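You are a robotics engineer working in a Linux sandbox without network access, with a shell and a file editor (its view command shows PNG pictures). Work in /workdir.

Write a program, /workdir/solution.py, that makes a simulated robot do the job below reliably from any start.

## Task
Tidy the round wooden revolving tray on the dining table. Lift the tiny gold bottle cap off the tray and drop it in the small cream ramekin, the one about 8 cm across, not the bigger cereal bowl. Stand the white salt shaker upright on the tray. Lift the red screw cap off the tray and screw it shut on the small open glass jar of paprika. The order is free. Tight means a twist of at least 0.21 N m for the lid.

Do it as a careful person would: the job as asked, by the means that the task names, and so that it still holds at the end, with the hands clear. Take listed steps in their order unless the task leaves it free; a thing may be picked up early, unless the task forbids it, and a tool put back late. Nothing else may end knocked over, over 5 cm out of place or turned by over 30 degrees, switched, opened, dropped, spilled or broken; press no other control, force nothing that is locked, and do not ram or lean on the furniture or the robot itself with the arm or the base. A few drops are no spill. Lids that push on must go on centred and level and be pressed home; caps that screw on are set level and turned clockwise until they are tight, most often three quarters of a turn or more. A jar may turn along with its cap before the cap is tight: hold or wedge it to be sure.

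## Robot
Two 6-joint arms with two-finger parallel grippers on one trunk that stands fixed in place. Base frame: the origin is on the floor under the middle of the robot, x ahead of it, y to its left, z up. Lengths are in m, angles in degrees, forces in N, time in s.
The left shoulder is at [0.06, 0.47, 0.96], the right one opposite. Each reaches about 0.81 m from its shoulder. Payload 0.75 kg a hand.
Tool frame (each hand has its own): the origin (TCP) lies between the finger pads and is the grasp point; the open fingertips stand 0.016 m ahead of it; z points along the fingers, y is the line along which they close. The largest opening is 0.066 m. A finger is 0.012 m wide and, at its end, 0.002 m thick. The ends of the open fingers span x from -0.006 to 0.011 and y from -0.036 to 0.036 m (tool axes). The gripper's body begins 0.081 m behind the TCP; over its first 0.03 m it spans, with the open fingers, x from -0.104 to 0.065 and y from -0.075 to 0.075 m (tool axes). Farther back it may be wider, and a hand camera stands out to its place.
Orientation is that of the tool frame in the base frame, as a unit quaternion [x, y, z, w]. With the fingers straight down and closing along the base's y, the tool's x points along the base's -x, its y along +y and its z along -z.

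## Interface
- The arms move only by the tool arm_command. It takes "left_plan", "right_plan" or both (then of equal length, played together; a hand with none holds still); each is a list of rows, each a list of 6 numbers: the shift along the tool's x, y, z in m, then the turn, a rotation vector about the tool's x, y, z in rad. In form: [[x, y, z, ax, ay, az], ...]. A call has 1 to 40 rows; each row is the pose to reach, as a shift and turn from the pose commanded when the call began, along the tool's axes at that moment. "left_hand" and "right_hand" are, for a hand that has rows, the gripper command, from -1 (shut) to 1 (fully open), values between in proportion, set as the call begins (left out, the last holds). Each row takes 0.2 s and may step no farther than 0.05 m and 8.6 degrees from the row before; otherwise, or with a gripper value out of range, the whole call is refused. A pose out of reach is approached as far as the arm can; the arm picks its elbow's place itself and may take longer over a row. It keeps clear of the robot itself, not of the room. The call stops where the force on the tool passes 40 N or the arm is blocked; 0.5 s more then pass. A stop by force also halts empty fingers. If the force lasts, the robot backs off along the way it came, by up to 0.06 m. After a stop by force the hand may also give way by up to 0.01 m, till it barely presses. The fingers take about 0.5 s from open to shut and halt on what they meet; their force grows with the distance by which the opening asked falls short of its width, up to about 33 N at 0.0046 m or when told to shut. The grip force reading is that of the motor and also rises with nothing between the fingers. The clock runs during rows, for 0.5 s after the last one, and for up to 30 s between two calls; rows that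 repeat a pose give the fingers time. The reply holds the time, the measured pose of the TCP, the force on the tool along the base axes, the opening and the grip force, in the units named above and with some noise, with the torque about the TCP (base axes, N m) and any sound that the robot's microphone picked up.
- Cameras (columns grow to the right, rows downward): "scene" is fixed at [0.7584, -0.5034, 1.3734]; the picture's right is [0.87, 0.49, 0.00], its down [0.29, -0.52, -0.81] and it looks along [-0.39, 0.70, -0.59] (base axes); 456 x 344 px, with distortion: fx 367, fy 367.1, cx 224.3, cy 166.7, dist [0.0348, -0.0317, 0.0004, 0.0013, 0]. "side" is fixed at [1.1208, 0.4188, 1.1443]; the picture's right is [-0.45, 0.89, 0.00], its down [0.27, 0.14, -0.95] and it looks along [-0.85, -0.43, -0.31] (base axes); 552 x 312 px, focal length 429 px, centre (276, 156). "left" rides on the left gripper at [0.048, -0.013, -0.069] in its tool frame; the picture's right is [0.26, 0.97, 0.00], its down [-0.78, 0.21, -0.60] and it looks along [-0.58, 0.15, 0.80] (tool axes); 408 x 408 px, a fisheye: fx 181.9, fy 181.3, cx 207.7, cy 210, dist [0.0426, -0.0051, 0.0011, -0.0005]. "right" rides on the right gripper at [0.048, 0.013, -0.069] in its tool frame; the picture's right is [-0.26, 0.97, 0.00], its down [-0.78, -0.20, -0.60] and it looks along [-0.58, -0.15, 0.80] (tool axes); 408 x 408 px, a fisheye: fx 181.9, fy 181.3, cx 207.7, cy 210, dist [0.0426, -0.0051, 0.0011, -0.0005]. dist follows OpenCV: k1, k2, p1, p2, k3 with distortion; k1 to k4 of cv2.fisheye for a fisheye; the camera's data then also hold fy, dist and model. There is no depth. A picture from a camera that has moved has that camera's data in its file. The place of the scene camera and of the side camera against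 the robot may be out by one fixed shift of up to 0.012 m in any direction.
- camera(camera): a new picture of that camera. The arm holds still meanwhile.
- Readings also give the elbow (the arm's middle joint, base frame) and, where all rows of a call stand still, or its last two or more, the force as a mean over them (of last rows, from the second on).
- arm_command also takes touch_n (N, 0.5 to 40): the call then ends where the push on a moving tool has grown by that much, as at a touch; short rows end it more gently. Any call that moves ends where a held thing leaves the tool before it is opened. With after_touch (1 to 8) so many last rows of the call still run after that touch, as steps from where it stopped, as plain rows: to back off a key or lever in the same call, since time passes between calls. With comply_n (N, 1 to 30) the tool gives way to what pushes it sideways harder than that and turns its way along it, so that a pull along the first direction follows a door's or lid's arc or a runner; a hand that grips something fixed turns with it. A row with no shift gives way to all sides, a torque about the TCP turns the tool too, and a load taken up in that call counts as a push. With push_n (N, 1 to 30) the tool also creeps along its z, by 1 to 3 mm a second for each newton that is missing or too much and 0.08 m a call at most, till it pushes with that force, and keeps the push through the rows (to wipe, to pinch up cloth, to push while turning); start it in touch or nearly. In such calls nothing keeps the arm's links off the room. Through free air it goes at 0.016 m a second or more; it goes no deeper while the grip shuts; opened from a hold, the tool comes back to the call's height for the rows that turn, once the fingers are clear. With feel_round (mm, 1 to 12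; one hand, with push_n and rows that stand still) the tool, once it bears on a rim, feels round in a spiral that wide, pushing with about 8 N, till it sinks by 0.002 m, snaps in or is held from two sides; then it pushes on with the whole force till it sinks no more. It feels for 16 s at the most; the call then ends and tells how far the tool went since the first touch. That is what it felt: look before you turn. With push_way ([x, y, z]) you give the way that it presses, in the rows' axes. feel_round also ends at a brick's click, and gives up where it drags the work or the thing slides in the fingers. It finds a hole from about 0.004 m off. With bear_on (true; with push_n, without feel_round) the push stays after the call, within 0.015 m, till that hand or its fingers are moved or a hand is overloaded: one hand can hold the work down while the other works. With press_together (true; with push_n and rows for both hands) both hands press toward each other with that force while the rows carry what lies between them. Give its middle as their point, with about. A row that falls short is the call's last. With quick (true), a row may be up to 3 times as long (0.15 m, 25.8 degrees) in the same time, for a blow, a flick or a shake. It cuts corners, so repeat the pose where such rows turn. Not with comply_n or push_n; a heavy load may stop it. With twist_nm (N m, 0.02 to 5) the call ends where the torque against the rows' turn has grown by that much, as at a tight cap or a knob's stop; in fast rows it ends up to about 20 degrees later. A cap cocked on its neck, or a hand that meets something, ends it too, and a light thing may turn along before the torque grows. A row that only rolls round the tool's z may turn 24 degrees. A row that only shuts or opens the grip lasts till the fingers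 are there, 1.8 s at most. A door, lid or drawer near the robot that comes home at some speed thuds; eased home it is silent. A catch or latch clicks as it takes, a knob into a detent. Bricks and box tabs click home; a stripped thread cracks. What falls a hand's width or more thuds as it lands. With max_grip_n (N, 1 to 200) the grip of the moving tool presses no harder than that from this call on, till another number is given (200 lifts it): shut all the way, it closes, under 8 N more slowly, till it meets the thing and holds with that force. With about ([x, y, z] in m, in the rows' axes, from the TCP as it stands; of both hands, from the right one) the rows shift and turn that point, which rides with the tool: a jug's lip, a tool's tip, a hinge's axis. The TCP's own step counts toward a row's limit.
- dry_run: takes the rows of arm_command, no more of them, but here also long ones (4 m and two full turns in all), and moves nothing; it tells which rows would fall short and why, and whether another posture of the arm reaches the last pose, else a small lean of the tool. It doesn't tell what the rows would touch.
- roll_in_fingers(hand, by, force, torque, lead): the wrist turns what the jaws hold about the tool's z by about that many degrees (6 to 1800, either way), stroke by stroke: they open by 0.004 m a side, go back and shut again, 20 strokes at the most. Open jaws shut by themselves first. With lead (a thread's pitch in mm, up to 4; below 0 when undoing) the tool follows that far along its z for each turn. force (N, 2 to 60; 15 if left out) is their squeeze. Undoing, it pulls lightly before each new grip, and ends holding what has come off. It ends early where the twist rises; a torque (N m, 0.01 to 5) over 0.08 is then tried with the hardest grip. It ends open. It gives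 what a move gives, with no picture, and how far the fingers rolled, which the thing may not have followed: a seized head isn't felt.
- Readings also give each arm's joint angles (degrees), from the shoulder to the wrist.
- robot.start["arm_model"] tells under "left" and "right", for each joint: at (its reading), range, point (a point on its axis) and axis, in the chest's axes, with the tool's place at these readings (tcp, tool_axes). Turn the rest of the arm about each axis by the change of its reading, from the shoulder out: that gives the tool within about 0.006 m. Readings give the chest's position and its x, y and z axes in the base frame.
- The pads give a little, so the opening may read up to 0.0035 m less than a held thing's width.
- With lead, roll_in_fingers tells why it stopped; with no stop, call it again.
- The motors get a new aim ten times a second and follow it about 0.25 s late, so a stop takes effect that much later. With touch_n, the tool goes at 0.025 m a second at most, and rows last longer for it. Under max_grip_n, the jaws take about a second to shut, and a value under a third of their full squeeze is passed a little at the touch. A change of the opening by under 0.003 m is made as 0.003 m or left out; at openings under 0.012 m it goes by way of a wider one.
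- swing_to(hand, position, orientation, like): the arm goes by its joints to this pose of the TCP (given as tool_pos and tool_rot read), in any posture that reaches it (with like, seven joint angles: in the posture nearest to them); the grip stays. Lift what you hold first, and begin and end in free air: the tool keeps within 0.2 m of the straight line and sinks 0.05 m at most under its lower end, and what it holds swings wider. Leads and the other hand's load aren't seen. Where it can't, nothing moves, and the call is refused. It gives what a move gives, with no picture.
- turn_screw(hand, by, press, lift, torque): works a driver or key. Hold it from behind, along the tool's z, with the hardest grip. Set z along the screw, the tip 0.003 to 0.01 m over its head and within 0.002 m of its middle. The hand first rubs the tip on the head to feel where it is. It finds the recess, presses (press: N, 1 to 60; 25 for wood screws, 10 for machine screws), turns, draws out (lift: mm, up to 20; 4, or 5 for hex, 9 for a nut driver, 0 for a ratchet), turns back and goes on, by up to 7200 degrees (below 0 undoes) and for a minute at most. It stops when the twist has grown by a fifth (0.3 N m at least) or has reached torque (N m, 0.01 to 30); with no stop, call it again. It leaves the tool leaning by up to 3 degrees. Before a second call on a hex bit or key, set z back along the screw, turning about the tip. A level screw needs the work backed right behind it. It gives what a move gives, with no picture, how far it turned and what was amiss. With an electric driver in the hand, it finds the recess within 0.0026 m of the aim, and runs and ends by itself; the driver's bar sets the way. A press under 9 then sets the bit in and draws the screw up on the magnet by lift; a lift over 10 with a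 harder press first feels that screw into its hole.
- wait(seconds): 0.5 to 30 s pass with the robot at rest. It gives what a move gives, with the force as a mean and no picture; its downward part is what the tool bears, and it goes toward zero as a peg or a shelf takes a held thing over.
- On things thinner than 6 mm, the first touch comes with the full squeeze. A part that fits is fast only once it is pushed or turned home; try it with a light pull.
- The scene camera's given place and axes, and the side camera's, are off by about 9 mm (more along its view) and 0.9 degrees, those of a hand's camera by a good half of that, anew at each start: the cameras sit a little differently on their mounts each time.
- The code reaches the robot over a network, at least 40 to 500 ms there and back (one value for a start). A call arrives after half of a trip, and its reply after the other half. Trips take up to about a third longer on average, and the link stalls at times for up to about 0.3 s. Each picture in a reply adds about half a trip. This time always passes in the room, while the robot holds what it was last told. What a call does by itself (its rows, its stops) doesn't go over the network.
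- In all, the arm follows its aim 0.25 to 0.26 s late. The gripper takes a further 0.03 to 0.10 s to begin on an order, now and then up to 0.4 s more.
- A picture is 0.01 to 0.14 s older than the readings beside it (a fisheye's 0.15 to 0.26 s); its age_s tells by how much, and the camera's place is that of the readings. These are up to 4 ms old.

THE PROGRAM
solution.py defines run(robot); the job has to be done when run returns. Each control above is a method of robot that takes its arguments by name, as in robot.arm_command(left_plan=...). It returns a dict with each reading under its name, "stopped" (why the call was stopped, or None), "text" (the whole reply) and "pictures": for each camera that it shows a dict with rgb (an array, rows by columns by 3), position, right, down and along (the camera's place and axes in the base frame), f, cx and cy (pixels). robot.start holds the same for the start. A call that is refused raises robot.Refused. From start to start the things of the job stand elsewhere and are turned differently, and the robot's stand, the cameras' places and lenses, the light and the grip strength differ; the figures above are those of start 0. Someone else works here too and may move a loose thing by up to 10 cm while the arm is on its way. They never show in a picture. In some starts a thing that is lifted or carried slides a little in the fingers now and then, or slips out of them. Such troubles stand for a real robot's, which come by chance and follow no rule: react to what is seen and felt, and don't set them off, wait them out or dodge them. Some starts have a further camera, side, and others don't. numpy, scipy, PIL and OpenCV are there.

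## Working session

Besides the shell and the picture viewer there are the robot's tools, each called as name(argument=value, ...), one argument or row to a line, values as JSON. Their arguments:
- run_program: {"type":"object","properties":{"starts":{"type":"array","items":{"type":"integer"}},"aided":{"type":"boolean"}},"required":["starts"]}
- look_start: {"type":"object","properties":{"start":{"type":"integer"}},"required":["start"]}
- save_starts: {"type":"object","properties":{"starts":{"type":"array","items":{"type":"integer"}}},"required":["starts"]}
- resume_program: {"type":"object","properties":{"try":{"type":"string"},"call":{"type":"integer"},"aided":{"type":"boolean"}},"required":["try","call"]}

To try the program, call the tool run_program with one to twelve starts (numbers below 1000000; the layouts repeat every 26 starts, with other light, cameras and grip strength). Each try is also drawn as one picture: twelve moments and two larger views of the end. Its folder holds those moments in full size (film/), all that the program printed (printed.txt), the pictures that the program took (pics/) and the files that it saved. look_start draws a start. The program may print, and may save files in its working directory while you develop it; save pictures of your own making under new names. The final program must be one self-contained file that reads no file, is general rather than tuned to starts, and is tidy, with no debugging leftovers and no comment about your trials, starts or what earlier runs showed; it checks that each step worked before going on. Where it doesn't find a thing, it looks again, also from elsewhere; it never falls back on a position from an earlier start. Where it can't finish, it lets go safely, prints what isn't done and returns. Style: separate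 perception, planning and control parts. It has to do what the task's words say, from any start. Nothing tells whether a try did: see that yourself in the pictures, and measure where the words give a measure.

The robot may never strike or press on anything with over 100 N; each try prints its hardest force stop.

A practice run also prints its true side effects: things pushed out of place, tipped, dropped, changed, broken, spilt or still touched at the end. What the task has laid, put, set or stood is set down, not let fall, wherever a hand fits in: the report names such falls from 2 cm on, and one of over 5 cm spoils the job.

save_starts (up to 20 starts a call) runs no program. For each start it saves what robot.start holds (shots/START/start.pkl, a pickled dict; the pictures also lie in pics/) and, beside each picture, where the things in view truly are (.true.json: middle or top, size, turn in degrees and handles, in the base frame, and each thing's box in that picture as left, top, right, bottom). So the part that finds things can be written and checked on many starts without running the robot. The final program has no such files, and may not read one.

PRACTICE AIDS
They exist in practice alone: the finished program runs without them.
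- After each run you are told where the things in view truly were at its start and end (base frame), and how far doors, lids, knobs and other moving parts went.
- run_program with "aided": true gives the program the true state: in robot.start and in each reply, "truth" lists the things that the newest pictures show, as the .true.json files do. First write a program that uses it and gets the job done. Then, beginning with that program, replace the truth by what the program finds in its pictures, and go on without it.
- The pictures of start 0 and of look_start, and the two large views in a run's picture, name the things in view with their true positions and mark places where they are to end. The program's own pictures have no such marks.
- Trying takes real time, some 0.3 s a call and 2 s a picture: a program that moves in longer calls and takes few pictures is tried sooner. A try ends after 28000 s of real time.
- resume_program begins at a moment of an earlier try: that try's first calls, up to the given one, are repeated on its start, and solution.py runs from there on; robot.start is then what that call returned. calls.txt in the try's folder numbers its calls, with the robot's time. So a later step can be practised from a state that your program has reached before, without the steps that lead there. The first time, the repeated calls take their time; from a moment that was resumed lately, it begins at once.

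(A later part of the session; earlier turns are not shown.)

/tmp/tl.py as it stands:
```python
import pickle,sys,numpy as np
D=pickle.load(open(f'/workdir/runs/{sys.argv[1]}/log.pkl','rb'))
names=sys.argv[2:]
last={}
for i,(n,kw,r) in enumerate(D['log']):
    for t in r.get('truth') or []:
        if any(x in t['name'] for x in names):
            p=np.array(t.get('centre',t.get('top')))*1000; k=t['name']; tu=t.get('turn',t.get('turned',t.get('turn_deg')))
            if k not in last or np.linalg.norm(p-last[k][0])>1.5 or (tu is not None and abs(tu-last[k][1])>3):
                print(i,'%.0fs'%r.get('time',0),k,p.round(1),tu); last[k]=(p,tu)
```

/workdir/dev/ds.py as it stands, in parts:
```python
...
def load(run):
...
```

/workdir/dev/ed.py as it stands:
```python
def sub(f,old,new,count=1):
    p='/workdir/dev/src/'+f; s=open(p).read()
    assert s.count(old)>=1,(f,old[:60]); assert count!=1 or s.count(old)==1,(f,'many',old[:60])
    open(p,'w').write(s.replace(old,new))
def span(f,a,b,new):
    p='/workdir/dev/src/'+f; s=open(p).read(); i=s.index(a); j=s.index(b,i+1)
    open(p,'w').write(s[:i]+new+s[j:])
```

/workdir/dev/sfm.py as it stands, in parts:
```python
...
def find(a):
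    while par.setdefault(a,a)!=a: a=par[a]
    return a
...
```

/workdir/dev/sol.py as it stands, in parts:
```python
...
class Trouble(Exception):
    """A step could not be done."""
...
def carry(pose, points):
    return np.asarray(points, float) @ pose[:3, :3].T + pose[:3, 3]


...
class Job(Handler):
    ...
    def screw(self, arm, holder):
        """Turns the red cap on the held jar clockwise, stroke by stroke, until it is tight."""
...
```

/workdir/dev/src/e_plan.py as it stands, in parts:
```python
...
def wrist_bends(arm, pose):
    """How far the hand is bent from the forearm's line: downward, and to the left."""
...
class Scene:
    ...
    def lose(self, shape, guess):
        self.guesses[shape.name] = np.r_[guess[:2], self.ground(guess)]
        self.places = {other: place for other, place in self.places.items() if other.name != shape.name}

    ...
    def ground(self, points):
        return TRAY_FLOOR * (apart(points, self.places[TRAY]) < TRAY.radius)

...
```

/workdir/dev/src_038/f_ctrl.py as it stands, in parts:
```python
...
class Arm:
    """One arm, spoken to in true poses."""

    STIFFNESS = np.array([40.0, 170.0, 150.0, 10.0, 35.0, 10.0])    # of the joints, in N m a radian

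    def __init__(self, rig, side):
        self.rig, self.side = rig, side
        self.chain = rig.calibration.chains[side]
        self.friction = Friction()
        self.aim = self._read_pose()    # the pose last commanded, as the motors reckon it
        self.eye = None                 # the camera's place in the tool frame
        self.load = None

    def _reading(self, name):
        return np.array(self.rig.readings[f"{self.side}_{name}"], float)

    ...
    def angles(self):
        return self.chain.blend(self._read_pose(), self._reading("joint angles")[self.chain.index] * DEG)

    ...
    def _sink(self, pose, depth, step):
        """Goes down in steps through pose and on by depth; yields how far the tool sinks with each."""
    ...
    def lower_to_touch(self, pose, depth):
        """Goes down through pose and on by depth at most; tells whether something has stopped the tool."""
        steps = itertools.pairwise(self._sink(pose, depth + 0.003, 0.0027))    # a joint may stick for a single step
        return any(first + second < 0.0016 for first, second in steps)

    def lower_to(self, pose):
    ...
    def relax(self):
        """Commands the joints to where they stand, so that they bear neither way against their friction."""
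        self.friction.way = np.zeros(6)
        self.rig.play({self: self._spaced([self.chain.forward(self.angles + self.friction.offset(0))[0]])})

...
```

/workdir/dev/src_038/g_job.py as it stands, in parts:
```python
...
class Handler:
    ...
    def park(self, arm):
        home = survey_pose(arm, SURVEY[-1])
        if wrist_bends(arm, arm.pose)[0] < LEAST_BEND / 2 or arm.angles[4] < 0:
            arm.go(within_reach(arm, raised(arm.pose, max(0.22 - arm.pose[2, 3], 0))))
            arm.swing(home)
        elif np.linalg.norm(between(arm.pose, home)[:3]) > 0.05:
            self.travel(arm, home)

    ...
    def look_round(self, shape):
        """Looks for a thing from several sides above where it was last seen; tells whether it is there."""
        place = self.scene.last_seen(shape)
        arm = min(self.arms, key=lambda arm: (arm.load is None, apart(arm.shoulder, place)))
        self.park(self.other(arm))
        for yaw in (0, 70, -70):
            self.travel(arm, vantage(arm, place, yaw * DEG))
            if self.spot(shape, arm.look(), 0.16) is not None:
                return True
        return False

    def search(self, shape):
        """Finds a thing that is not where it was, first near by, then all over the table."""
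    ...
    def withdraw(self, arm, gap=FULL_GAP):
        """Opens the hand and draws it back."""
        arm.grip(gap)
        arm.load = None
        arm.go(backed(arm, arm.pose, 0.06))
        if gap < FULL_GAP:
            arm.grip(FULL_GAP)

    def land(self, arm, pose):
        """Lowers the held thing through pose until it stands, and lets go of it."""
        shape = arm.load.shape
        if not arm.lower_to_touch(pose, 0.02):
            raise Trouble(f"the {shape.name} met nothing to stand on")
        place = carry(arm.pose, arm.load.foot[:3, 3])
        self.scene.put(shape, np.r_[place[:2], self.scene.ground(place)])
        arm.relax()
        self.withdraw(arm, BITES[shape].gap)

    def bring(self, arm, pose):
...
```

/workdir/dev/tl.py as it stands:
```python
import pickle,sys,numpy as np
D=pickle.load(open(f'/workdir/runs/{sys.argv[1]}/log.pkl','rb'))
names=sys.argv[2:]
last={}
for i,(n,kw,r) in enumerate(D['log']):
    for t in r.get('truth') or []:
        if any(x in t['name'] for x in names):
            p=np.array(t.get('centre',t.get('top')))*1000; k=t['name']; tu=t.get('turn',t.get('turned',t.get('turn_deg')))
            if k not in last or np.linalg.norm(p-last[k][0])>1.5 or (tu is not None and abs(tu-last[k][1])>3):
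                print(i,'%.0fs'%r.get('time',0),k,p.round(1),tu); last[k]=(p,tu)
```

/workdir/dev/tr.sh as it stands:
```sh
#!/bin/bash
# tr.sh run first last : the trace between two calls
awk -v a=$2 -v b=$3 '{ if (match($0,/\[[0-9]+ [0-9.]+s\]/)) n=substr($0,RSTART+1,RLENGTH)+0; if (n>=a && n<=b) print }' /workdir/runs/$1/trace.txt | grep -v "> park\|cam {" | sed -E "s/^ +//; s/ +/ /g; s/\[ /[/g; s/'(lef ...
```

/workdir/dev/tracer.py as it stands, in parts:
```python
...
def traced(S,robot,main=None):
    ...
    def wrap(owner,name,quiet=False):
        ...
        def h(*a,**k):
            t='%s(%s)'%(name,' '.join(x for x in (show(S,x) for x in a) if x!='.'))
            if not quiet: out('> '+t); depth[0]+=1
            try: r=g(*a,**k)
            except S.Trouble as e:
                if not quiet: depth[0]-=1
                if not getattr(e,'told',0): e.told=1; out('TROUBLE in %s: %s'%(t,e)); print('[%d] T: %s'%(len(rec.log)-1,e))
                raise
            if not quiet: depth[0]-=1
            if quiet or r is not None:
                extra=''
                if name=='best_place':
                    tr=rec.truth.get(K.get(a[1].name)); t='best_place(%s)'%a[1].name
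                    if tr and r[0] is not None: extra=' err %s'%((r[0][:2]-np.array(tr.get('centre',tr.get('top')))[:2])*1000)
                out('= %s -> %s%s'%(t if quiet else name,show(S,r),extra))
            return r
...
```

```bash
cd /workdir; cat > /tmp/t2.py <<'E'
import re,glob,sys,collections
out=collections.defaultdict(list)
for f in sorted(glob.glob('/workdir/runs/03[3479]_*/trace.txt')):
    stack=[]; seq=[]; ctx=None
    def flush():
        global seq
        if len(seq)>=3: out[ctx].append((f.split('/')[-2],seq))
        seq=[]
    for l in open(f):
        d=len(l)-len(l.lstrip()); t=l.strip()
        if t.startswith('> '):
            flush(); stack=[s for s in stack if s[0]<d]+[(d,t[2:].split('(')[0])]; continue
        m=re.match(r'\[(\d+) [\d.]+s\] arm(\d+) +([lr]) p\[([^\]]+)\] t(-?\d+).*F\[([^\]]+)\]',t)
        if m and m.group(2)=='2':
            c=[s for s in stack if s[0]<d-1][-1][1]
            if c!=ctx: flush(); ctx=c
            seq.append((float(m.group(4).split()[2]),int(m.group(6).split()[2]),int(m.group(5))))
        else: flush()
for c in ('land','straddle_flat','seat_lid','turn_tray'):
    L=out[c]; print('==',c,len(L))
    free=[];
    for run,s in L:
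        sinks=[a[0]-b[0] for a,b in zip(s,s[1:])]
        if max(sinks)<1.9 and c!='land': continue
        # rise of force over the first step's, on steps that are followed by free sinking
        for k in range(1,len(s)-1):
            if sinks[k]>2.0: free.append((s[k][1]-s[0][1],s[k][1]-max(x[1] for x in s[:k]),s[k][1],run,k))
    print(' top rises in free descent',sorted(free,reverse=True)[:14])
    if c=='land':
        for run,s in L[:200:4]: print(' ',run[4:],'t%d'%s[0][2],' '.join('%.1f/%d'%(s[0][0]-z,F) for z,F,_ in s))
E
python3 /tmp/t2.py | cut -c1-420
```

```text
== land 88
 top rises in free descent [(15, 1, 24, '039_start192', 9), (14, 1, 23, '039_start192', 3), (13, -1, 22, '039_start192', 6), (13, -1, 22, '039_start192', 5), (11, -3, 20, '039_start192', 4), (6, 6, 7, '033_start150', 1), (5, 4, 24, '039_start192', 3), (5, 0, 24, '039_start192', 5), (5, 0, 24, '039_start192', 4), (4, 1, 5, '034_start170', 2), (4, -1, 23, '039_start192', 6), (3, 0, 5, '039_start192', 8), (3, 0, 5, '039
  start118 t33 0.0/4 1.5/3 4.5/5 7.7/5 9.3/7 9.3/8
  start138 t39 0.0/4 3.6/4 7.0/3 8.4/5 10.9/5 10.9/7 10.6/8
  start141 t0 0.0/5 2.3/10 2.4/12 2.6/20
  start148 t36 0.0/5 3.9/4 6.0/5 7.2/4 7.5/6
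  start150 t0 0.0/6 2.5/8 2.5/16 2.5/24
  start155 t39 0.0/5 4.5/4 5.9/5 10.2/4 10.2/6 10.3/6
  start158 t0 0.0/11 0.0/18 0.0/25
  start162 t22 0.0/2 4.6/3 7.5/3 7.6/5 7.7/8
  start166 t0 0.0/17 0.0/25 0.8/28
  start169 t0 0.0/5 4.0/5 5.9/5 9.4/5 12.2/4 14.4/6 14.5/8 14.6/12
  start171 t51 0.0/2 1.4/4 2.5/5 3.9/4 11.3/2 12.0/5 12.0/6
  start175 t0 0.0/6 2.3/6 5.8/5 8.0/6 11.1/5 13.0/6 13.2/13 13.2/16
  start176 t0 0.0/7 3.2/6 5.5/7 8.5/7 10.3/6 11.6/16 11.7/27
  start176 t60 0.0/6 2.7/8 4.1/8 4.0/9
  start181 t0 0.0/6 2.2/7 4.1/6 7.9/6 9.7/14 9.7/20 9.9/26
  start192 t3 0.0/27 0.0/35 0.1/3
  start192 t0 0.0/6 3.3/6 6.2/5 9.8/6 11.9/5 14.1/6 16.8/6 19.3/6 22.0/6 25.0/6 28.3/6
  start192 t0 0.0/6 2.2/5 5.7/6 7.3/5 9.3/5 12.7/6 15.3/5 18.4/5 21.2/6 24.5/6 26.8/5
  start192 t0 0.0/5 3.1/5 5.5/5 8.6/5 11.1/5 13.5/5 16.4/4 19.7/4 22.4/6 24.6/7 27.2/5
  start192 t0 0.0/6 3.3/5 5.7/6 8.5/6 11.1/5 13.5/6 15.3/6 19.2/5 21.7/5 24.4/6 28.3/6
  start192 t0 0.0/5 2.8/6 5.6/5 8.5/6 11.0/6 13.7/6 16.3/5 19.2/6 21.9/5 24.8/6 27.5/6
  start192 t0 0.0/4 1.5/5 3.8/5 6.7/4 10.3/5 13.0/4 15.4/5 18.5/5 21.1/5 23.6/4 26.9/4
== straddle_flat 103
 top rises in free descent [(11, 5, 5, '034_start160', 2), (9, 0, 6, '033_start149', 4), (6, 6, 0, '034_start160', 1), (6, 6, -1, '034_start157', 1), (4, 4, 5, '037_start181', 1), (4, 4, 1, '034_start158', 1), (4, 1, 6, '034_start170', 3), (4, 1, 6, '033_start150', 5), (4, 1, 4, '034_start169', 2), (3, 3, 6, '034_start158', 1), (3, 3, 6, '033_start150', 1), (3, 3, 6, '033_start118', 1), (3, 3, 5, '034_start173', 1), 
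== seat_lid 0
 top rises in free descent []
== turn_tray 2
 top rises in free descent [(2, 2, 5, '034_start173', 1)]
```

```bash
cd /workdir; cat > /tmp/t3.py <<'E'
import re,glob,collections,numpy as np
rows=[]
for f in sorted(glob.glob('/workdir/runs/0[23]*/trace.txt')):
    if '039_' in f: continue
    prev=None; seq=[]
    for l in list(open(f))+['']:
        m=re.match(r'\s*\[(\d+) [\d.]+s\] arm2 +([lr]) p\[([^\]]+)\] t(-?\d+).*F\[([^\]]+)\]',l)
        if m: seq.append((np.array(m.group(3).split(),float),int(m.group(5).split()[2]),int(m.group(4)),int(m.group(1)),m.group(2)))
        else:
            for a,b in zip(seq,seq[1:]):
                if a[0][2]-b[0][2]>2.0: rows.append((a[1],f.split('/')[-2],a[3],a[2],round(float(np.hypot(a[0][0]-60,a[0][1]-(470 if a[4]=='l' else -470))))))
            seq=[]
print(len(rows),sorted(collections.Counter(r[0] for r in rows).items()))
print(sorted(rows,reverse=True)[:12])
E
python3 /tmp/t3.py
```

```text
725 [(-8, 1), (-7, 1), (-5, 2), (-4, 2), (-3, 2), (-2, 4), (-1, 3), (0, 5), (1, 8), (2, 19), (3, 47), (4, 146), (5, 207), (6, 189), (7, 60), (8, 22), (9, 3), (10, 4)]
[(10, '036_start178', 179, 69, 738), (10, '026_start11', 165, 66, 747), (10, '026_start11', 164, 66, 747), (10, '026_start11', 163, 66, 747), (9, '036_start176', 344, 75, 534), (9, '031_start23', 86, 0, 209), (9, '030_start10', 159, 18, 269), (8, '036_start179', 105, 0, 278), (8, '036_start179', 104, 0, 278), (8, '036_start178', 180, 70, 738), (8, '036_start176', 345, 75, 535), (8, '036_start175', 212, 75, 495)]
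```

```bash
cd /workdir; cat > /tmp/e4.py <<'E'
from ed import *
sub('f_ctrl.py','''        steps = itertools.pairwise(self._sink(pose, depth + 0.003, 0.0027))    # a joint may stick for a single step
        return any(first + second < 0.0016 for first, second in steps)
''','''        before = np.inf    # a joint may stick for a single step
        for sunk in self._sink(pose, depth + 0.003, 0.0027):
            if before + sunk < 0.0016 or self._reading("force")[2] > self.TOUCH:
                return True
            before = sunk
        return False
''')
sub('f_ctrl.py','''tells whether something has stopped the tool."""''','''tells whether something stops the tool or bears on it."""''')
sub('f_ctrl.py','''# of the joints, in N m a radian
''','''# of the joints, in N m a radian
    TOUCH = 14.0                                                    # a force in N that friction does not account for
''')
sub('g_job.py','''        """Lowers the held thing through pose until it stands, and lets go of it."""
        shape = arm.load.shape
        if not arm.lower_to_touch(pose, 0.02):
            raise Trouble(f"the {shape.name} met nothing to stand on")
        place = carry(arm.pose, arm.load.foot[:3, 3])
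        self.scene.put(shape, np.r_[place[:2], self.scene.ground(place)])
        arm.relax()
        self.withdraw(arm, BITES[shape].gap)
''','''        """Lowers the held thing through pose until it stands or slides up between the fingers, and lets go of it."""
        shape = arm.load.shape
        stands = arm.lower_to_touch(pose, 0.02)
        place = carry(arm.pose, arm.load.foot[:3, 3])
        self.scene.put(shape, np.r_[place[:2], self.scene.ground(place)])
        arm.relax()
        self.withdraw(arm, BITES[shape].gap)
        if not stands:
            self.scene.lose(shape, place)
''')
sub('g_job.py','''        try:
            step()
            return True
''','''        try:
            if any(arm.load for arm in job.arms):
                raise Trouble("a hand finds no way to set down what it holds")
            step()
            return True
''')
sub('g_job.py','''        if wrist_bends(arm, arm.pose)[0] < LEAST_BEND / 2 or arm.angles[4] < 0:
''','''        if wrist_bends(arm, arm.pose)[0] < LEAST_BEND / 2 or arm.angles[4] < 0 or TRAY not in self.scene.places:
''')
E
PYTHONPATH=/workdir/dev:$PYTHONPATH python3 /tmp/e4.py; grep -n "scene.places\[CAPPED_JAR\]\|scene.places\[JAR\]\|places\[SHAKER\]\|places\[RAMEKIN\]" dev/src/*.py | cut -c1-150
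```

```text
dev/src/e_plan.py:429:                    choice = self.grip(arm, CAP, self.places[RAMEKIN] + height * UP, tilt, sideways)
dev/src/g_job.py:382:                self.scene.places[CAPPED_JAR] = self.scene.places.pop(JAR)
dev/src/g_job.py:394:            expected = self.scene.places[JAR]
dev/src/g_job.py:405:            jar = jar_axis(view, self.scene.places[JAR])
dev/src/g_job.py:411:            self.scene.places[JAR] = jar
dev/src/g_job.py:452:        arm, jar = hold.arm, self.scene.places[CAPPED_JAR]
dev/src/g_job.py:473:        jar, snug = self.scene.places[CAPPED_JAR], False
dev/src/g_job.py:496:        grid, scores = score_places(CAPPED_JAR, [arm.look()], self.scene.places[CAPPED_JAR], (0.02, 0.02), 0.0005)
dev/src/g_job.py:499:        jar = self.scene.places[CAPPED_JAR] = grid.reshape(-1, 3)[scores.argmax()]
dev/src/g_job.py:511:        above = raised(screwing_pose(arm, self.scene.places[CAPPED_JAR], yaw), 0.035)
dev/src/g_job.py:525:        foot = self.scene.places[CAPPED_JAR] + self.SEATED_LID * UP
dev/src/g_job.py:527:        self.scene.places[JAR], self.lid_seated = self.scene.places.pop(CAPPED_JAR), False
dev/src/g_job.py:544:            expected, choice = self.scene.places[RAMEKIN], self.scene.drop(arm)
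dev/src/g_job.py:568:        place = self.scene.places[RAMEKIN]
```

```bash
cd /workdir; cat > /tmp/e5.py <<'E'
from ed import *
sub('g_job.py','''        if not stands:
            self.scene.lose(shape, place)
''','''        if not stands:
            self.scene.lose(shape, place)
            raise Trouble(f"the {shape.name} slid in the fingers as it was set down")
''')
s=open('/workdir/dev/tracer.py').read()
s=s.replace("print('[%d] T: %s'%(len(rec.log)-1,e))","rec.nt=getattr(rec,'__dict__').get('nt',0)+1; rec.nt<=6 and print('[%d] T: %s'%(len(rec.log)-1,str(e)[:100]))")
open('/workdir/dev/tracer.py','w').write(s)
E
PYTHONPATH=/workdir/dev:$PYTHONPATH python3 /tmp/e5.py; dev/build.sh; awk 'length>120 {print FILENAME": "FNR": "$0}' dev/src/*.py; cat solution.py
```

```text
import sys; sys.path.insert(0,'/workdir/dev')
import sol, tracer
def run(robot):
    tracer.traced(sol,robot)
```

run_program(
  starts=[192,166,194,195,196,197,198,199,200,201,202,203],
  aided=true,
)

```text
start 192: the program ran to its end; ended at 395 s after 256 calls; force stops 0; side effects: none; picture: runs/040_start192/film.png
truly, at the start (base frame, m): bottle cap middle [0.414, 0.113, 0.78], turned -63.0 degrees; ramekin middle [0.337, 0.393, 0.77], turned 47.0 degrees; salt shaker middle [0.542, -0.068, 0.791], turned -60.0 degrees; middle of the revolving tray top [0.436, 0.201, 0.777], turned 45.0 degrees; spice jar middle [0.285, 0.315, 0.8], turned -52.0 degrees; lid middle [0.351, 0.215, 0.786], turned 45.0 degrees; revolving tray top middle [0.436, 0.201, 0.772], turned to -0.0 degrees (shut 0.0, open 360.0); blue dish cloth middle [0.621, 0.438, 0.751], its own corners [[0.843, 0.448, 0.751], [0.619, 0.652, 0.752], [0.41, 0.432, 0.751], [0.633, 0.228, 0.751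]], 100% lying open
truly, at the end (base frame, m): bottle cap middle [0.34, 0.394, 0.759], turned -36.0 degrees; ramekin middle [0.337, 0.393, 0.77], turned 47.0 degrees; salt shaker middle [0.417, 0.16, 0.818], turned 3.0 degrees; middle of the revolving tray top [0.437, 0.198, 0.777], turned 49.0 degrees; spice jar middle [0.287, 0.316, 0.8], turned -43.0 degrees; lid middle [0.287, 0.316, 0.845], turned 167.0 degrees; revolving tray top middle [0.437, 0.198, 0.772], turned to 4.3 degrees (shut 0.0, open 360.0)
truly, parts that move: revolving tray top turns from 0 (shut) to 360 (open) degrees: -0 at the start, -0 to 11.6 on the way, 4.3 at the end
calls 257 pics 50 time 395

start 166: the program ran to its end; ended at 418 s after 263 calls; force stops 0; side effects: none; picture: runs/040_start166/film.png
truly, at the start (base frame, m): bottle cap middle [0.414, 0.113, 0.78], turned -63.0 degrees; ramekin middle [0.337, 0.393, 0.77], turned 47.0 degrees; salt shaker middle [0.542, -0.068, 0.791], turned -60.0 degrees; middle of the revolving tray top [0.436, 0.201, 0.777], turned 45.0 degrees; spice jar middle [0.285, 0.315, 0.8], turned -52.0 degrees; lid middle [0.351, 0.215, 0.786], turned 45.0 degrees; revolving tray top middle [0.436, 0.201, 0.772], turned to -0.0 degrees (shut 0.0, open 360.0); blue dish cloth middle [0.621, 0.438, 0.751], its own corners [[0.843, 0.448, 0.751], [0.62, 0.652, 0.752], [0.41, 0.432, 0.751], [0.633, 0.227, 0.751]], 100% lying open
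truly, at the end (base frame, m): bottle cap middle [0.335, 0.394, 0.759], turned -38.0 degrees; ramekin middle [0.337, 0.393, 0.77], turned 47.0 degrees; salt shaker middle [0.418, 0.161, 0.818], turned 6.0 degrees; middle of the revolving tray top [0.436, 0.201, 0.777], turned 47.0 degrees; spice jar middle [0.286, 0.316, 0.8], turned -49.0 degrees; lid middle [0.286, 0.316, 0.845], turned 145.0 degrees; revolving tray top middle [0.436, 0.201, 0.772], turned to 2.1 degrees (shut 0.0, open 360.0)
truly, parts that move: revolving tray top turns from 0 (shut) to 360 (open) degrees: -0 at the start, -0.6 to 4.2 on the way, 2.1 at the end
calls 264 pics 50 time 418

start 194: the program ran to its end; ended at 375 s after 270 calls; force stops 0; side effects: none; picture: runs/040_start194/film.png
truly, at the start (base frame, m): bottle cap middle [0.561, 0.039, 0.78], turned -176.0 degrees; ramekin middle [0.297, 0.351, 0.77], turned 48.0 degrees; salt shaker middle [0.561, -0.062, 0.791], turned 6.0 degrees; middle of the revolving tray top [0.51, 0.126, 0.777], turned 45.0 degrees; spice jar middle [0.252, 0.235, 0.8], turned -36.0 degrees; lid middle [0.425, 0.141, 0.786], turned 45.0 degrees; revolving tray top middle [0.51, 0.126, 0.772], turned to -0.0 degrees (shut 0.0, open 360.0); blue dish cloth middle [0.621, 0.438, 0.751], its own corners [[0.843, 0.448, 0.751], [0.62, 0.652, 0.752], [0.41, 0.432, 0.751], [0.633, 0.227, 0.751]], 100% lying open
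truly, at the end (base frame, m): ramekin middle [0.297, 0.351, 0.77], turned 48.0 degrees; salt shaker middle [0.488, 0.094, 0.818], turned 61.0 degrees; middle of the revolving tray top [0.51, 0.126, 0.777], turned 43.0 degrees; spice jar middle [0.253, 0.235, 0.8], turned -35.0 degrees; lid middle [0.253, 0.235, 0.845], turned 136.0 degrees
truly, parts that move: revolving tray top turns from 0 (shut) to 360 (open) degrees: -0 at the start, -1.8 to 0.6 on the way, -1.8 at the end
calls 271 pics 52 time 375

start 195: the program ran to its end; ended at 503 s after 331 calls; force stops 0; side effects: none; picture: runs/040_start195/film.png
truly, at the start (base frame, m): bottle cap middle [0.484, -0.126, 0.78], turned 178.0 degrees; ramekin middle [0.537, 0.039, 0.77], turned 119.0 degrees; salt shaker middle [0.422, -0.445, 0.791], turned 103.0 degrees; middle of the revolving tray top [0.45, -0.202, 0.777], turned 0.0 degrees; spice jar middle [0.412, 0.068, 0.8], turned -151.0 degrees; lid middle [0.4, -0.132, 0.786], turned 0.0 degrees; revolving tray top middle [0.45, -0.202, 0.772], turned to -0.0 degrees (shut 0.0, open 360.0)
truly, at the end (base frame, m): bottle cap middle [0.54, 0.04, 0.759], turned -162.0 degrees; ramekin middle [0.537, 0.039, 0.77], turned 119.0 degrees; salt shaker middle [0.453, -0.206, 0.818], turned 126.0 degrees; middle of the revolving tray top [0.45, -0.202, 0.777], turned -3.0 degrees; spice jar middle [0.419, 0.071, 0.8], turned -151.0 degrees; mug middle [0.413, -0.696, 0.796], turned -160.0 degrees; revolving tray top middle [0.45, -0.202, 0.772], turned to -2.8 degrees (shut 0.0, open 360.0)
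truly, parts that move: revolving tray top turns from 0 (shut) to 360 (open) degrees: -0 at the start, -2.8 to -0 on the way, -2.8 at the end
[222] T: a move was stopped (stopped in row 1 (right hand): the held thing left the tool; the commanded pose 
[248] T: a move was stopped (stopped in row 4 (right hand): the held thing left the tool; the commanded pose 
[267] T: the salt shaker is no longer before the fingers
[288] T: a move was stopped (stopped in row 6 (right hand): the held thing left the tool; the commanded pose 
calls 332 pics 67 time 503

start 196: the program ran to its end; ended at 328 s after 239 calls; force stops 0; side effects: none; picture: runs/040_start196/film.png
truly, at the start (base frame, m): bottle cap middle [0.569, 0.09, 0.78], turned 102.0 degrees; ramekin middle [0.354, 0.314, 0.77], turned 88.0 degrees; salt shaker middle [0.629, -0.2, 0.791], turned -28.0 degrees; middle of the revolving tray top [0.593, 0.044, 0.777], turned 45.0 degrees; spice jar middle [0.332, 0.106, 0.8], turned -146.0 degrees; lid middle [0.508, 0.058, 0.786], turned 45.0 degrees; revolving tray top middle [0.593, 0.044, 0.772], turned to -0.0 degrees (shut 0.0, open 360.0)
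truly, at the end (base frame, m): bottle cap middle [0.358, 0.311, 0.759], turned 127.0 degrees; ramekin middle [0.354, 0.314, 0.77], turned 88.0 degrees; salt shaker middle [0.56, 0.009, 0.818], turned -9.0 degrees; middle of the revolving tray top [0.593, 0.044, 0.777], turned 46.0 degrees; spice jar middle [0.33, 0.103, 0.8], turned -149.0 degrees; lid middle [0.33, 0.103, 0.845], turned 124.0 degrees
truly, parts that move: revolving tray top turns from 0 (shut) to 360 (open) degrees: -0 at the start, -0 to 1.1 on the way, 1 at the end
calls 240 pics 45 time 328

start 197: the program ran to its end; ended at 495 s after 316 calls; force stops 0; side effects: none; picture: runs/040_start197/film.png
truly, at the start (base frame, m): bottle cap middle [0.508, 0.124, 0.78], turned 132.0 degrees; ramekin middle [0.307, 0.324, 0.77], turned 137.0 degrees; salt shaker middle [0.585, 0.01, 0.791], turned -92.0 degrees; middle of the revolving tray top [0.462, 0.174, 0.777], turned 45.0 degrees; spice jar middle [0.251, 0.231, 0.8], turned -59.0 degrees; lid middle [0.378, 0.188, 0.786], turned 45.0 degrees; revolving tray top middle [0.462, 0.174, 0.772], turned to -0.0 degrees (shut 0.0, open 360.0); blue dish cloth middle [0.656, 0.403, 0.751], its own corners [[0.878, 0.412, 0.751], [0.655, 0.617, 0.752], [0.445, 0.396, 0.751], [0.669, 0.192, 0.751]], 100% lying open
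truly, at the end (base frame, m): bottle cap middle [0.303, 0.327, 0.759], turned -25.0 degrees; ramekin middle [0.307, 0.324, 0.77], turned 137.0 degrees; salt shaker middle [0.46, 0.177, 0.818], turned -97.0 degrees; middle of the revolving tray top [0.463, 0.174, 0.777], turned 50.0 degrees; spice jar middle [0.253, 0.233, 0.8], turned -62.0 degrees; lid middle [0.253, 0.233, 0.844], turned 124.0 degrees
truly, parts that move: revolving tray top turns from 0 (shut) to 360 (open) degrees: -0 at the start, -0 to 7.9 on the way, 4.8 at the end
[218] T: a move was stopped (stopped in row 4 (left hand): the held thing left the tool; the commanded pose i
[277] T: the salt shaker is no longer before the fingers
calls 317 pics 61 time 495

start 198: the program ran to its end; ended at 373 s after 272 calls; force stops 0; side effects: none; picture: runs/040_start198/film.png
truly, at the start (base frame, m): bottle cap middle [0.512, -0.139, 0.78], turned -155.0 degrees; ramekin middle [0.399, 0.044, 0.77], turned 180.0 degrees; salt shaker middle [0.325, -0.449, 0.791], turned -136.0 degrees; middle of the revolving tray top [0.45, -0.209, 0.777], turned 0.0 degrees; spice jar middle [0.31, -0.006, 0.8], turned 139.0 degrees; lid middle [0.4, -0.139, 0.786], turned 0.0 degrees; revolving tray top middle [0.45, -0.209, 0.772], turned to -0.0 degrees (shut 0.0, open 360.0); sugar tin lid middle [0.7, -0.499, 0.831], turned 0.0 degrees; sugar tin middle [0.7, -0.499, 0.787], turned 0.0 degrees
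truly, at the end (base frame, m): bottle cap middle [0.4, 0.045, 0.759], turned -136.0 degrees; ramekin middle [0.399, 0.044, 0.77], turned 180.0 degrees; salt shaker middle [0.453, -0.212, 0.818], turned -86.0 degrees; middle of the revolving tray top [0.45, -0.209, 0.777], turned -1.0 degrees; spice jar middle [0.313, -0.009, 0.8], turned 133.0 degrees; mug middle [0.413, -0.696, 0.796], turned -160.0 degrees; revolving tray top middle [0.45, -0.209, 0.772], turned to -1.0 degrees (shut 0.0, open 360.0)
truly, parts that move: revolving tray top turns from 0 (shut) to 360 (open) degrees: -0 at the start, -2.4 to -0 on the way, -1 at the end
[233] T: the salt shaker is no longer before the fingers
calls 273 pics 50 time 373

start 199: the program ran to its end; ended at 460 s after 280 calls; force stops 0; side effects: none; picture: runs/040_start199/film.png
truly, at the start (base frame, m): bottle cap middle [0.615, -0.065, 0.78], turned 32.0 degrees; ramekin middle [0.344, 0.356, 0.77], turned -169.0 degrees; salt shaker middle [0.626, -0.145, 0.791], turned 140.0 degrees; middle of the revolving tray top [0.589, 0.047, 0.777], turned 45.0 degrees; spice jar middle [0.29, 0.188, 0.8], turned 37.0 degrees; lid middle [0.504, 0.062, 0.786], turned 45.0 degrees; revolving tray top middle [0.589, 0.047, 0.772], turned to -0.0 degrees (shut 0.0, open 360.0); blue dish cloth middle [0.621, 0.438, 0.751], its own corners [[0.843, 0.448, 0.751], [0.619, 0.652, 0.752], [0.41, 0.432, 0.751], [0.633, 0.228, 0.751]], 100% lying open
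truly, at the end (base frame, m): bottle cap middle [0.343, 0.355, 0.759], turned 47.0 degrees; ramekin middle [0.344, 0.356, 0.77], turned -169.0 degrees; salt shaker middle [0.576, 0.023, 0.818], turned 99.0 degrees; middle of the revolving tray top [0.589, 0.047, 0.777], turned 49.0 degrees; spice jar middle [0.289, 0.191, 0.8], turned 36.0 degrees; lid middle [0.289, 0.191, 0.845], turned 142.0 degrees
truly, parts that move: revolving tray top turns from 0 (shut) to 360 (open) degrees: -0 at the start, -78.5 to 4.4 on the way, 4.4 at the end
[153] T: no hand gets at the bottle cap
[237] T: a move was stopped (stopped in row 6 (right hand): the held thing left the tool; the commanded pose 
calls 281 pics 51 time 460

start 200: the program ran to its end; ended at 338 s after 242 calls; force stops 0; side effects: none; picture: runs/040_start200/film.png
truly, at the start (base frame, m): bottle cap middle [0.585, 0.079, 0.78], turned 90.0 degrees; ramekin middle [0.436, 0.296, 0.77], turned -105.0 degrees; salt shaker middle [0.583, -0.158, 0.791], turned 47.0 degrees; middle of the revolving tray top [0.578, 0.058, 0.777], turned 45.0 degrees; spice jar middle [0.33, 0.221, 0.8], turned -42.0 degrees; lid middle [0.494, 0.072, 0.786], turned 45.0 degrees; blue dish cloth middle [0.621, 0.438, 0.751], its own corners [[0.843, 0.448, 0.751], [0.619, 0.652, 0.752], [0.41, 0.432, 0.751], [0.633, 0.228, 0.751]], 100% lying open; revolving tray top middle [0.578, 0.058, 0.772], turned to -0.0 degrees (shut 0.0, open 360.0)
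truly, at the end (base frame, m): bottle cap middle [0.435, 0.297, 0.759], turned 87.0 degrees; ramekin middle [0.436, 0.296, 0.77], turned -105.0 degrees; salt shaker middle [0.557, 0.029, 0.818], turned 51.0 degrees; middle of the revolving tray top [0.578, 0.058, 0.777], turned 47.0 degrees; spice jar middle [0.333, 0.219, 0.8], turned -43.0 degrees; lid middle [0.333, 0.219, 0.845], turned 144.0 degrees; blue dish cloth middle [0.621, 0.438, 0.751], its own corners [[0.843, 0.448, 0.751], [0.619, 0.652, 0.752], [0.41, 0.432, 0.751], [0.633, 0.228, 0.751]], 100% lying open
truly, parts that move: revolving tray top turns from 0 (shut) to 360 (open) degrees: -0 at the start, -0.6 to 2.5 on the way, 2.3 at the end
calls 243 pics 44 time 338

start 201: the program ran to its end; ended at 429 s after 283 calls; force stops 0; side effects: none; picture: runs/040_start201/film.png
truly, at the start (base frame, m): bottle cap middle [0.534, -0.175, 0.78], turned -52.0 degrees; ramekin middle [0.572, 0.074, 0.77], turned 168.0 degrees; salt shaker middle [0.432, -0.359, 0.791], turned -30.0 degrees; middle of the revolving tray top [0.45, -0.16, 0.777], turned 0.0 degrees; spice jar middle [0.426, 0.036, 0.8], turned -63.0 degrees; lid middle [0.4, -0.09, 0.786], turned 0.0 degrees; revolving tray top middle [0.45, -0.16, 0.772], turned to -0.0 degrees (shut 0.0, open 360.0)
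truly, at the end (base frame, m): bottle cap middle [0.57, 0.072, 0.759], turned 41.0 degrees; ramekin middle [0.572, 0.074, 0.77], turned 168.0 degrees; salt shaker middle [0.452, -0.16, 0.818], turned -43.0 degrees; middle of the revolving tray top [0.45, -0.16, 0.777], turned 3.0 degrees; spice jar middle [0.426, 0.036, 0.8], turned -64.0 degrees; mug middle [0.413, -0.696, 0.796], turned -160.0 degrees
truly, parts that move: revolving tray top turns from 0 (shut) to 360 (open) degrees: -0 at the start, -1.3 to 2.8 on the way, 2.8 at the end
calls 284 pics 53 time 428

start 202: the program ran to its end; ended at 433 s after 251 calls; force stops 0; side effects: none; picture: runs/040_start202/film.png
truly, at the start (base frame, m): bottle cap middle [0.563, 0.156, 0.78], turned 89.0 degrees; ramekin middle [0.334, 0.419, 0.77], turned -90.0 degrees; salt shaker middle [0.548, -0.122, 0.791], turned 38.0 degrees; middle of the revolving tray top [0.488, 0.148, 0.777], turned 45.0 degrees; spice jar middle [0.226, 0.32, 0.8], turned -18.0 degrees; lid middle [0.403, 0.163, 0.786], turned 45.0 degrees; revolving tray top middle [0.488, 0.148, 0.772], turned to -0.0 degrees (shut 0.0, open 360.0); blue dish cloth middle [0.621, 0.438, 0.751], its own corners [[0.843, 0.448, 0.751], [0.619, 0.652, 0.752], [0.41, 0.432, 0.751], [0.633, 0.228, 0.751]], 100% lying open
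truly, at the end (base frame, m): bottle cap middle [0.338, 0.417, 0.759], turned 102.0 degrees; ramekin middle [0.334, 0.419, 0.77], turned -90.0 degrees; salt shaker middle [0.46, 0.113, 0.818], turned 93.0 degrees; middle of the revolving tray top [0.488, 0.148, 0.777], turned 43.0 degrees; spice jar middle [0.227, 0.317, 0.8], turned -23.0 degrees; lid middle [0.227, 0.317, 0.845], turned 140.0 degrees
truly, parts that move: revolving tray top turns from 0 (shut) to 360 (open) degrees: -0 at the start, -2.5 to 0.1 on the way, -2.5 at the end
calls 252 pics 50 time 433

start 203: the program ran to its end; ended at 383 s after 298 calls; force stops 0; side effects: none; picture: runs/040_start203/film.png
truly, at the start (base frame, m): bottle cap middle [0.504, 0.219, 0.78], turned -23.0 degrees; ramekin middle [0.348, 0.447, 0.77], turned 45.0 degrees; salt shaker middle [0.528, -0.031, 0.791], turned -116.0 degrees; middle of the revolving tray top [0.467, 0.24, 0.777], turned 45.0 degrees; spice jar middle [0.257, 0.298, 0.8], turned -88.0 degrees; lid middle [0.382, 0.254, 0.786], turned 45.0 degrees; revolving tray top middle [0.467, 0.24, 0.772], turned to -0.0 degrees (shut 0.0, open 360.0); blue dish cloth middle [0.656, 0.474, 0.751], its own corners [[0.878, 0.483, 0.751], [0.655, 0.687, 0.752], [0.445, 0.467, 0.751], [0.669, 0.263, 0.751]], 100% lying open
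truly, at the end (base frame, m): bottle cap middle [0.349, 0.446, 0.759], turned 7.0 degrees; ramekin middle [0.348, 0.447, 0.77], turned 45.0 degrees; salt shaker middle [0.467, 0.246, 0.818], turned -133.0 degrees; middle of the revolving tray top [0.467, 0.24, 0.777], turned 46.0 degrees; spice jar middle [0.258, 0.299, 0.8], turned -90.0 degrees; lid middle [0.258, 0.299, 0.845], turned 129.0 degrees; revolving tray top middle [0.467, 0.24, 0.772], turned to 1.2 degrees (shut 0.0, open 360.0)
truly, parts that move: revolving tray top turns from 0 (shut) to 360 (open) degrees: -0 at the start, -0 to 2.1 on the way, 1.2 at the end
calls 299 pics 54 time 383
```

```bash
cd /workdir; cat > dev/verdict.py <<'E'
"""dev: last true places seen in an aided run, and the lid's turn and twist"""
import pickle,sys,glob,re,numpy as np
for d in sorted(glob.glob('/workdir/runs/%s_*'%sys.argv[1])):
    try: L=pickle.load(open(d+'/log.pkl','rb'))['log']
    except Exception: continue
    T={}; F={}
    for n,kw,r in L:
        for t in r.get('truth') or []: T[t['name']]=t; F.setdefault(t['name'],t)
    c=lambda n,D=T: np.array(D[n].get('centre',D[n].get('top')))*1000
    tr=open(d+'/trace.txt').read(); i=tr.rfind('> screw('); tw=[float(x) for x in re.findall(r' T(-?[\d.]+) g',tr[i:tr.find('> let_go',i)])] if i>=0 else [0]
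    print(d[-12:],'lid dz%.0f off%.0f'%(c('lid')[2]-c('spice jar')[2],np.hypot(*(c('lid')-c('spice jar'))[:2])),'turn %.0f'%((F['spice jar']['yaw']*0+T['lid']['yaw']-T['spice jar']['yaw'])%360),'twist %.2f'%max(tw),
      '| jar moved %.0f'%np.hypot(*(c('spice jar')-c('spice jar',F))[:2]),'| cap off%.0f z%.0f'%(np.hypot(*(c('bottle cap')-c('ramekin'))[:2]),c('bottle cap')[2]),
      '| shaker off%.0f z%.0f'%(np.hypot(*(c('salt shaker')-c('middle of the revolving tray'))[:2]),c('salt shaker')[2]))
E
python3 dev/verdict.py 040; for s in 195 197 199; do python3 dev/tl.py 040_start$s "salt shaker" "bottle cap" | tail -22 | awk '{printf "%s | ", $0} END {print ""}' | sed 's/salt shaker/S/g; s/bottle cap/C/g; s/None//g' | cut -c1-900; done; dev/tr.sh 040_start198 222 240 | grep -v "arm[0-9]"
```

```text
040_start166 lid dz45 off0 turn 194 twist 0.39 | jar moved 1 | cap off2 z759 | shaker off44 z818
040_start192 lid dz45 off0 turn 210 twist 0.38 | jar moved 2 | cap off3 z759 | shaker off43 z818
040_start194 lid dz45 off0 turn 171 twist 0.42 | jar moved 1 | cap off5 z759 | shaker off39 z818
040_start195 lid dz45 off0 turn 258 twist 0.45 | jar moved 8 | cap off3 z759 | shaker off5 z818
040_start196 lid dz45 off0 turn 273 twist 0.40 | jar moved 4 | cap off5 z759 | shaker off48 z818
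040_start197 lid dz44 off0 turn 186 twist 0.48 | jar moved 3 | cap off5 z759 | shaker off4 z818
040_start198 lid dz45 off0 turn 330 twist 0.43 | jar moved 4 | cap off1 z759 | shaker off4 z818
040_start199 lid dz45 off0 turn 106 twist 0.40 | jar moved 3 | cap off1 z759 | shaker off27 z818
040_start200 lid dz45 off0 turn 187 twist 0.38 | jar moved 4 | cap off1 z759 | shaker off36 z818
040_start201 lid dz44 off0 turn 158 twist 0.94 | jar moved 0 | cap off3 z759 | shaker off2 z818
040_start202 lid dz45 off0 turn 163 twist 0.46 | jar moved 3 | cap off4 z759 | shaker off45 z818
040_start203 lid dz45 off0 turn 219 twist 0.40 | jar moved 1 | cap off1 z759 | shaker off6 z818
188 293s C [ 488. -127.  808.]  | 189 296s C [525.   2. 818.]  | 190 297s C [532.  37. 811.]  | 191 299s C [536.  36. 853.]  | 193 301s C [538.  41. 826.]  | 194 302s C [541.  40. 808.]  | 195 304s C [540.  42. 797.]  | 196 305s C [540.  40. 759.]  | 221 345s S [ 426. -443.  791.]  | 246 379s S [ 426. -441.  791.]  | 247 380s S [ 427. -441.  826.]  | 248 383s S [ 435. -412.  791.]  | 264 408s S [ 367. -383.  791.]  | 288 441s S [ 374. -393.  791.]  | 313 477s S [ 374. -392.  853.]  | 314 480s S [ 453. -205.  838.]  | 315 481s S [ 453. -204.  833.]  | 316 482s S [ 453. -203.  830.]  | 317 484s S [ 453. -203.  827.]  | 318 485s S [ 453. -204.  824.]  | 319 486s S [ 453. -205.  821.]  | 320 487s S [ 453. -205.  818.]  | 
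216 347s C [308. 322. 845.]  | 218 350s C [441. 254. 780.]  | 253 397s C [447. 252. 780.]  | 254 399s C [446. 253. 798.]  | 255 400s C [416. 266. 817.]  | 256 403s C [317. 318. 819.]  | 257 404s C [314. 319. 845.]  | 259 407s C [315. 320. 812.]  | 260 408s C [316. 320. 798.]  | 261 409s C [317. 320. 784.]  | 262 411s C [303. 327. 759.]  | 274 430s S [634.  42. 791.]  | 296 463s S [636.  45. 791.]  | 297 465s S [634.  48. 834.]  | 298 466s S [626.  52. 848.]  | 299 470s S [458. 182. 848.]  | 300 471s S [456. 183. 830.]  | 301 472s S [456. 181. 825.]  | 302 474s S [457. 180. 822.]  | 303 475s S [457. 179. 820.]  | 304 476s S [458. 179. 818.]  | 306 478s S [460. 177. 818.]  | 
190 310s C [485.  -3. 780.]  | 192 312s C [485.  -6. 780.]  | 193 314s C [485.  -7. 807.]  | 194 316s C [480.  71. 817.]  | 195 320s C [347. 354. 815.]  | 196 322s C [345. 355. 841.]  | 198 324s C [346. 355. 807.]  | 199 325s C [347. 355. 791.]  | 200 326s C [346. 355. 780.]  | 201 328s C [343. 355. 759.]  | 236 382s S [ 628. -145.  791.]  | 237 384s S [ 626. -144.  791.]  | 262 427s S [ 629. -144.  791.]  | 263 429s S [ 628. -144.  842.]  | 264 432s S [570.  21. 835.]  | 265 433s S [572.  22. 828.]  | 266 434s S [574.  22. 824.]  | 268 437s S [573.  22. 821.]  | 269 438s S [573.  22. 819.]  | 271 440s S [574.  23. 818.]  | 272 441s S [575.  22. 819.]  | 273 442s S [576.  23. 818.]  | 
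= cap_shows_in([397. 39. 0.]) -> True
= cap_in_ramekin -> True
> turn_tray_back()
> stand_shaker()
> look_round(tray)
= best_place(tray) -> ([450. -211. 0.] 0.477) err [0. -2.]
= look_round -> True
> fetch(salt shaker 72)
> pick(salt shaker)
> approach(salt shaker)
= best_place(salt shaker) -> ([319. -448. 0.] 0.814) err [-6. 1.]
= best_fallen_place([318. -450. 0.] 0.125) -> ([191. -501. 0.] 0.483)
= approach -> Choice(0 right t0 y-0)
> straddle_tall(right salt shaker P[319. -448. 60.])
> stays(salt shaker)
= stays -> False
TROUBLE in straddle_tall(right salt shaker P[319. -448. 60.]): the salt shaker is no longer before the fingers
> let_go()
> stand_shaker()
> look_round(tray)
= best_place(tray) -> ([450. -211. 0.] 0.468) err [0. -2.]
= look_round -> True
> fetch(salt shaker 72)
> pick(salt shaker)
> approach(salt shaker)
```

```bash
cd /workdir; n=$(grep -n "> screw(" runs/040_start201/trace.txt | tail -1 | cut -d: -f1); sed -n "$n,+62p" runs/040_start201/trace.txt | sed -E 's/^ +//; s/ +/ /g' | cut -c1-110 | tail -42; python3 dev/verdict.py 034 | cut -c1-60;  python3 dev/verdict.py 033 | cut -c1-60
```

```text
[143 228.2s] arm4 l p[398.1 103.6 129.3] t1 y44 l-1 F[ 0 -1 -9] T0.02 g53.9 
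[144 231.7s] arm14 l p[396.2 103.6 146.7] t-0 y140 l-0 F[ 0 -2 -8] T-0.00 g53.9 
> grip_lid_on_jar(left 2.443)
[145 231.7s] cam {'camera': 'left'} 
[146 233.6s] arm4 l p[394. 106.8 124.8] t0 y140 l-0 F[-1 1 4] T-0.03 g53.9 
[147 234.8s] arm3 l p[394.3 106.4 115.8] t-0 y140 l-0 F[0 1 6] T-0.09 g53.9 
[148 236.1s] arm3 l p[394.1 106.2 107.6] t-0 y140 l-0 F[ 3 -2 6] T-0.05 g53.9 
[149 237.9s] arm2 {'left_hand': -1.0} l p[394.7 106.7 107.4] t-0 y140 l-0 F[-10 12 2] T0.02 g37.4 
[150 238.8s] arm1 l p[394.7 106.5 107.4] t-0 y140 l-0 F[-6 8 7] T-0.11 g37.4 
[151 239.9s] arm2 l p[395.5 106.4 107.2] t-0 y125 l-0 F[-6 8 8] T0.01 g37.4 
[152 241.0s] arm2 l p[395.9 106.4 106.9] t-0 y109 l-0 F[-3 6 7] T0.03 g37.4 
[153 242.1s] arm2 l p[396.4 106. 106.8] t0 y93 l-1 F[ 3 -1 11] T0.01 g37.4 
[154 243.2s] arm2 l p[396.7 105.5 106.9] t0 y77 l-1 F[-5 6 5] T0.08 g37.4 
[155 244.3s] arm2 l p[397.1 104.8 106.6] t0 y61 l-1 F[-3 6 7] T0.08 g37.4 
[156 245.4s] arm2 l p[397.2 104.2 106.3] t1 y45 l-0 F[-5 6 6] T0.05 g37.4 
> let_lid_go(left 2.443)
[157 246.3s] arm1 l p[397. 104.3 106.7] t0 y44 l-0 F[-14 12 -8] T0.08 g37.4 
[158 247.6s] arm2 {'left_hand': 0.64} l p[397.6 104.4 107.5] t1 y45 l-0 F[-6 6 -2] T0.02 g54.4 
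[159 249.1s] arm4 l p[398.2 104.3 131.9] t0 y45 l-0 F[ 0 0 -9] T-0.02 g54.4 
[160 252.6s] arm14 l p[394.8 103.3 147.2] t-0 y140 l-0 F[ 13 -14 -2] T-0.05 g54.4 
> grip_lid_on_jar(left 2.443)
[161 252.6s] cam {'camera': 'left'} 
[162 254.4s] arm4 l p[394.5 105.1 123.9] t0 y140 l0 F[ 2 -4 5] T-0.00 g54.4 
[163 255.7s] arm3 l p[395.2 105.3 112. ] t0 y140 l0 F[ 4 -4 4] T-0.01 g54.4 
[164 257.0s] arm3 l p[395.7 104.8 106.3] t0 y140 l0 F[-1 2 3] T-0.06 g54.4 
[165 258.3s] arm2 {'left_hand': -1.0} l p[396.1 104.7 106. ] t0 y140 l0 F[-4 4 5] T0.02 g37.7 
[166 259.2s] arm1 l p[396.1 104.6 105.9] t0 y140 l-0 F[ 5 -5 13] T-0.08 g37.7 
[167 260.2s] arm2 l p[396.5 104.5 105.7] t-0 y124 l-0 F[-2 3 9] T-0.00 g37.7 
[168 261.3s] arm2 l p[397. 104.5 105.9] t-0 y108 l-0 F[ 6 -4 12] T0.02 g37.6 
[169 262.4s] arm2 l p[397.3 104.2 105.6] t0 y92 l-0 F[ 11 -11 14] T0.02 g37.6 
[170 263.5s] arm2 l p[397.4 104. 105.4] t0 y77 l-1 F[ 4 -2 10] T0.19 g37.6 
[171 264.6s] arm2 l p[397.2 103.6 105.1] t0 y62 l-1 F[ 1 -1 9] T0.37 g37.6 
[172 265.5s] arm1 l p[396.7 103.1 105.3] t0 y58 l-1 F[-5 3 7] T0.94 g37.6 
> let_go()
[173 266.4s] arm1 l p[396.8 103. 105.4] t0 y58 l-1 F[ 3 -2 -1] T0.14 g37.6 
[174 267.7s] arm2 {'left_hand': 0.82} l p[396.9 103. 105.5] t0 y58 l-1 F[ 3 -1 -1] T-0.06 g59.7 
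[175 269.6s] arm6 l p[397.7 104.9 166.9] t0 y58 l-1 F[ 0 0 -9] T0.04 g59.7 
[176 270.9s] arm2 {'left_hand': 1.0} l p[398.1 104.3 168.6] t0 y58 l-1 F[ 9 -9 -3] T-0.02 g65.6 
[177 271.8s] arm1 r p[398.5 101.3 66.5] t85 y-10 l0 F[-3 -6 3] T0.05 g38.2 
[178 273.1s] arm2 {'right_hand': 0.82} r p[398.4 101.4 66.6] t85 y-10 l0 F[-2 -7 3] T0.09 g60.4 
[179 275.0s] arm6 r p[364.5 62.5 89.2] t84 y-11 l-0 F[ 6 13 -11] T0.13 g60.4 
[180 276.3s] arm2 {'right_hand': 1.0} r p[364.3 62.6 89.8] t84 y-11 l0 F[ 6 12 -11] T0.03 g66.0 
034_start156 lid dz45 off0 turn 326 twist 0.49 | jar moved 1
034_start157 lid dz45 off0 turn 343 twist 0.40 | jar moved 3
034_start158 lid dz45 off0 turn 125 twist 0.42 | jar moved 1
034_start160 lid dz45 off0 turn 137 twist 0.51 | jar moved 1
034_start162 lid dz45 off0 turn 30 twist 0.47 | jar moved 5 
034_start166 lid dz45 off0 turn 209 twist 0.43 | jar moved 3
034_start168 lid dz45 off0 turn 172 twist 0.46 | jar moved 1
034_start169 lid dz45 off0 turn 259 twist 0.39 | jar moved 1
034_start170 lid dz45 off0 turn 283 twist 0.39 | jar moved 1
034_start171 lid dz45 off0 turn 195 twist 0.38 | jar moved 3
034_start172 lid dz45 off0 turn 337 twist 0.45 | jar moved 2
034_start173 lid dz45 off0 turn 92 twist 0.38 | jar moved 1 
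033_start118 lid dz45 off0 turn 276 twist 0.39 | jar moved 4
033_start133 lid dz45 off0 turn 305 twist 0.51 | jar moved 3
033_start135 lid dz45 off0 turn 272 twist 0.50 | jar moved 1
033_start137 lid dz45 off0 turn 229 twist 0.47 | jar moved 6
033_start138 lid dz45 off0 turn 321 twist 0.45 | jar moved 1
033_start139 lid dz45 off0 turn 285 twist 0.41 | jar moved 1
033_start141 lid dz45 off0 turn 254 twist 0.39 | jar moved 3
033_start148 lid dz45 off0 turn 190 twist 0.38 | jar moved 1
033_start149 lid dz45 off0 turn 162 twist 0.47 | jar moved 3
033_start150 lid dz45 off0 turn 158 twist 0.39 | jar moved 4
033_start154 lid dz45 off0 turn 338 twist 0.39 | jar moved 0
033_start155 lid dz45 off0 turn 346 twist 0.45 | jar moved 1
```

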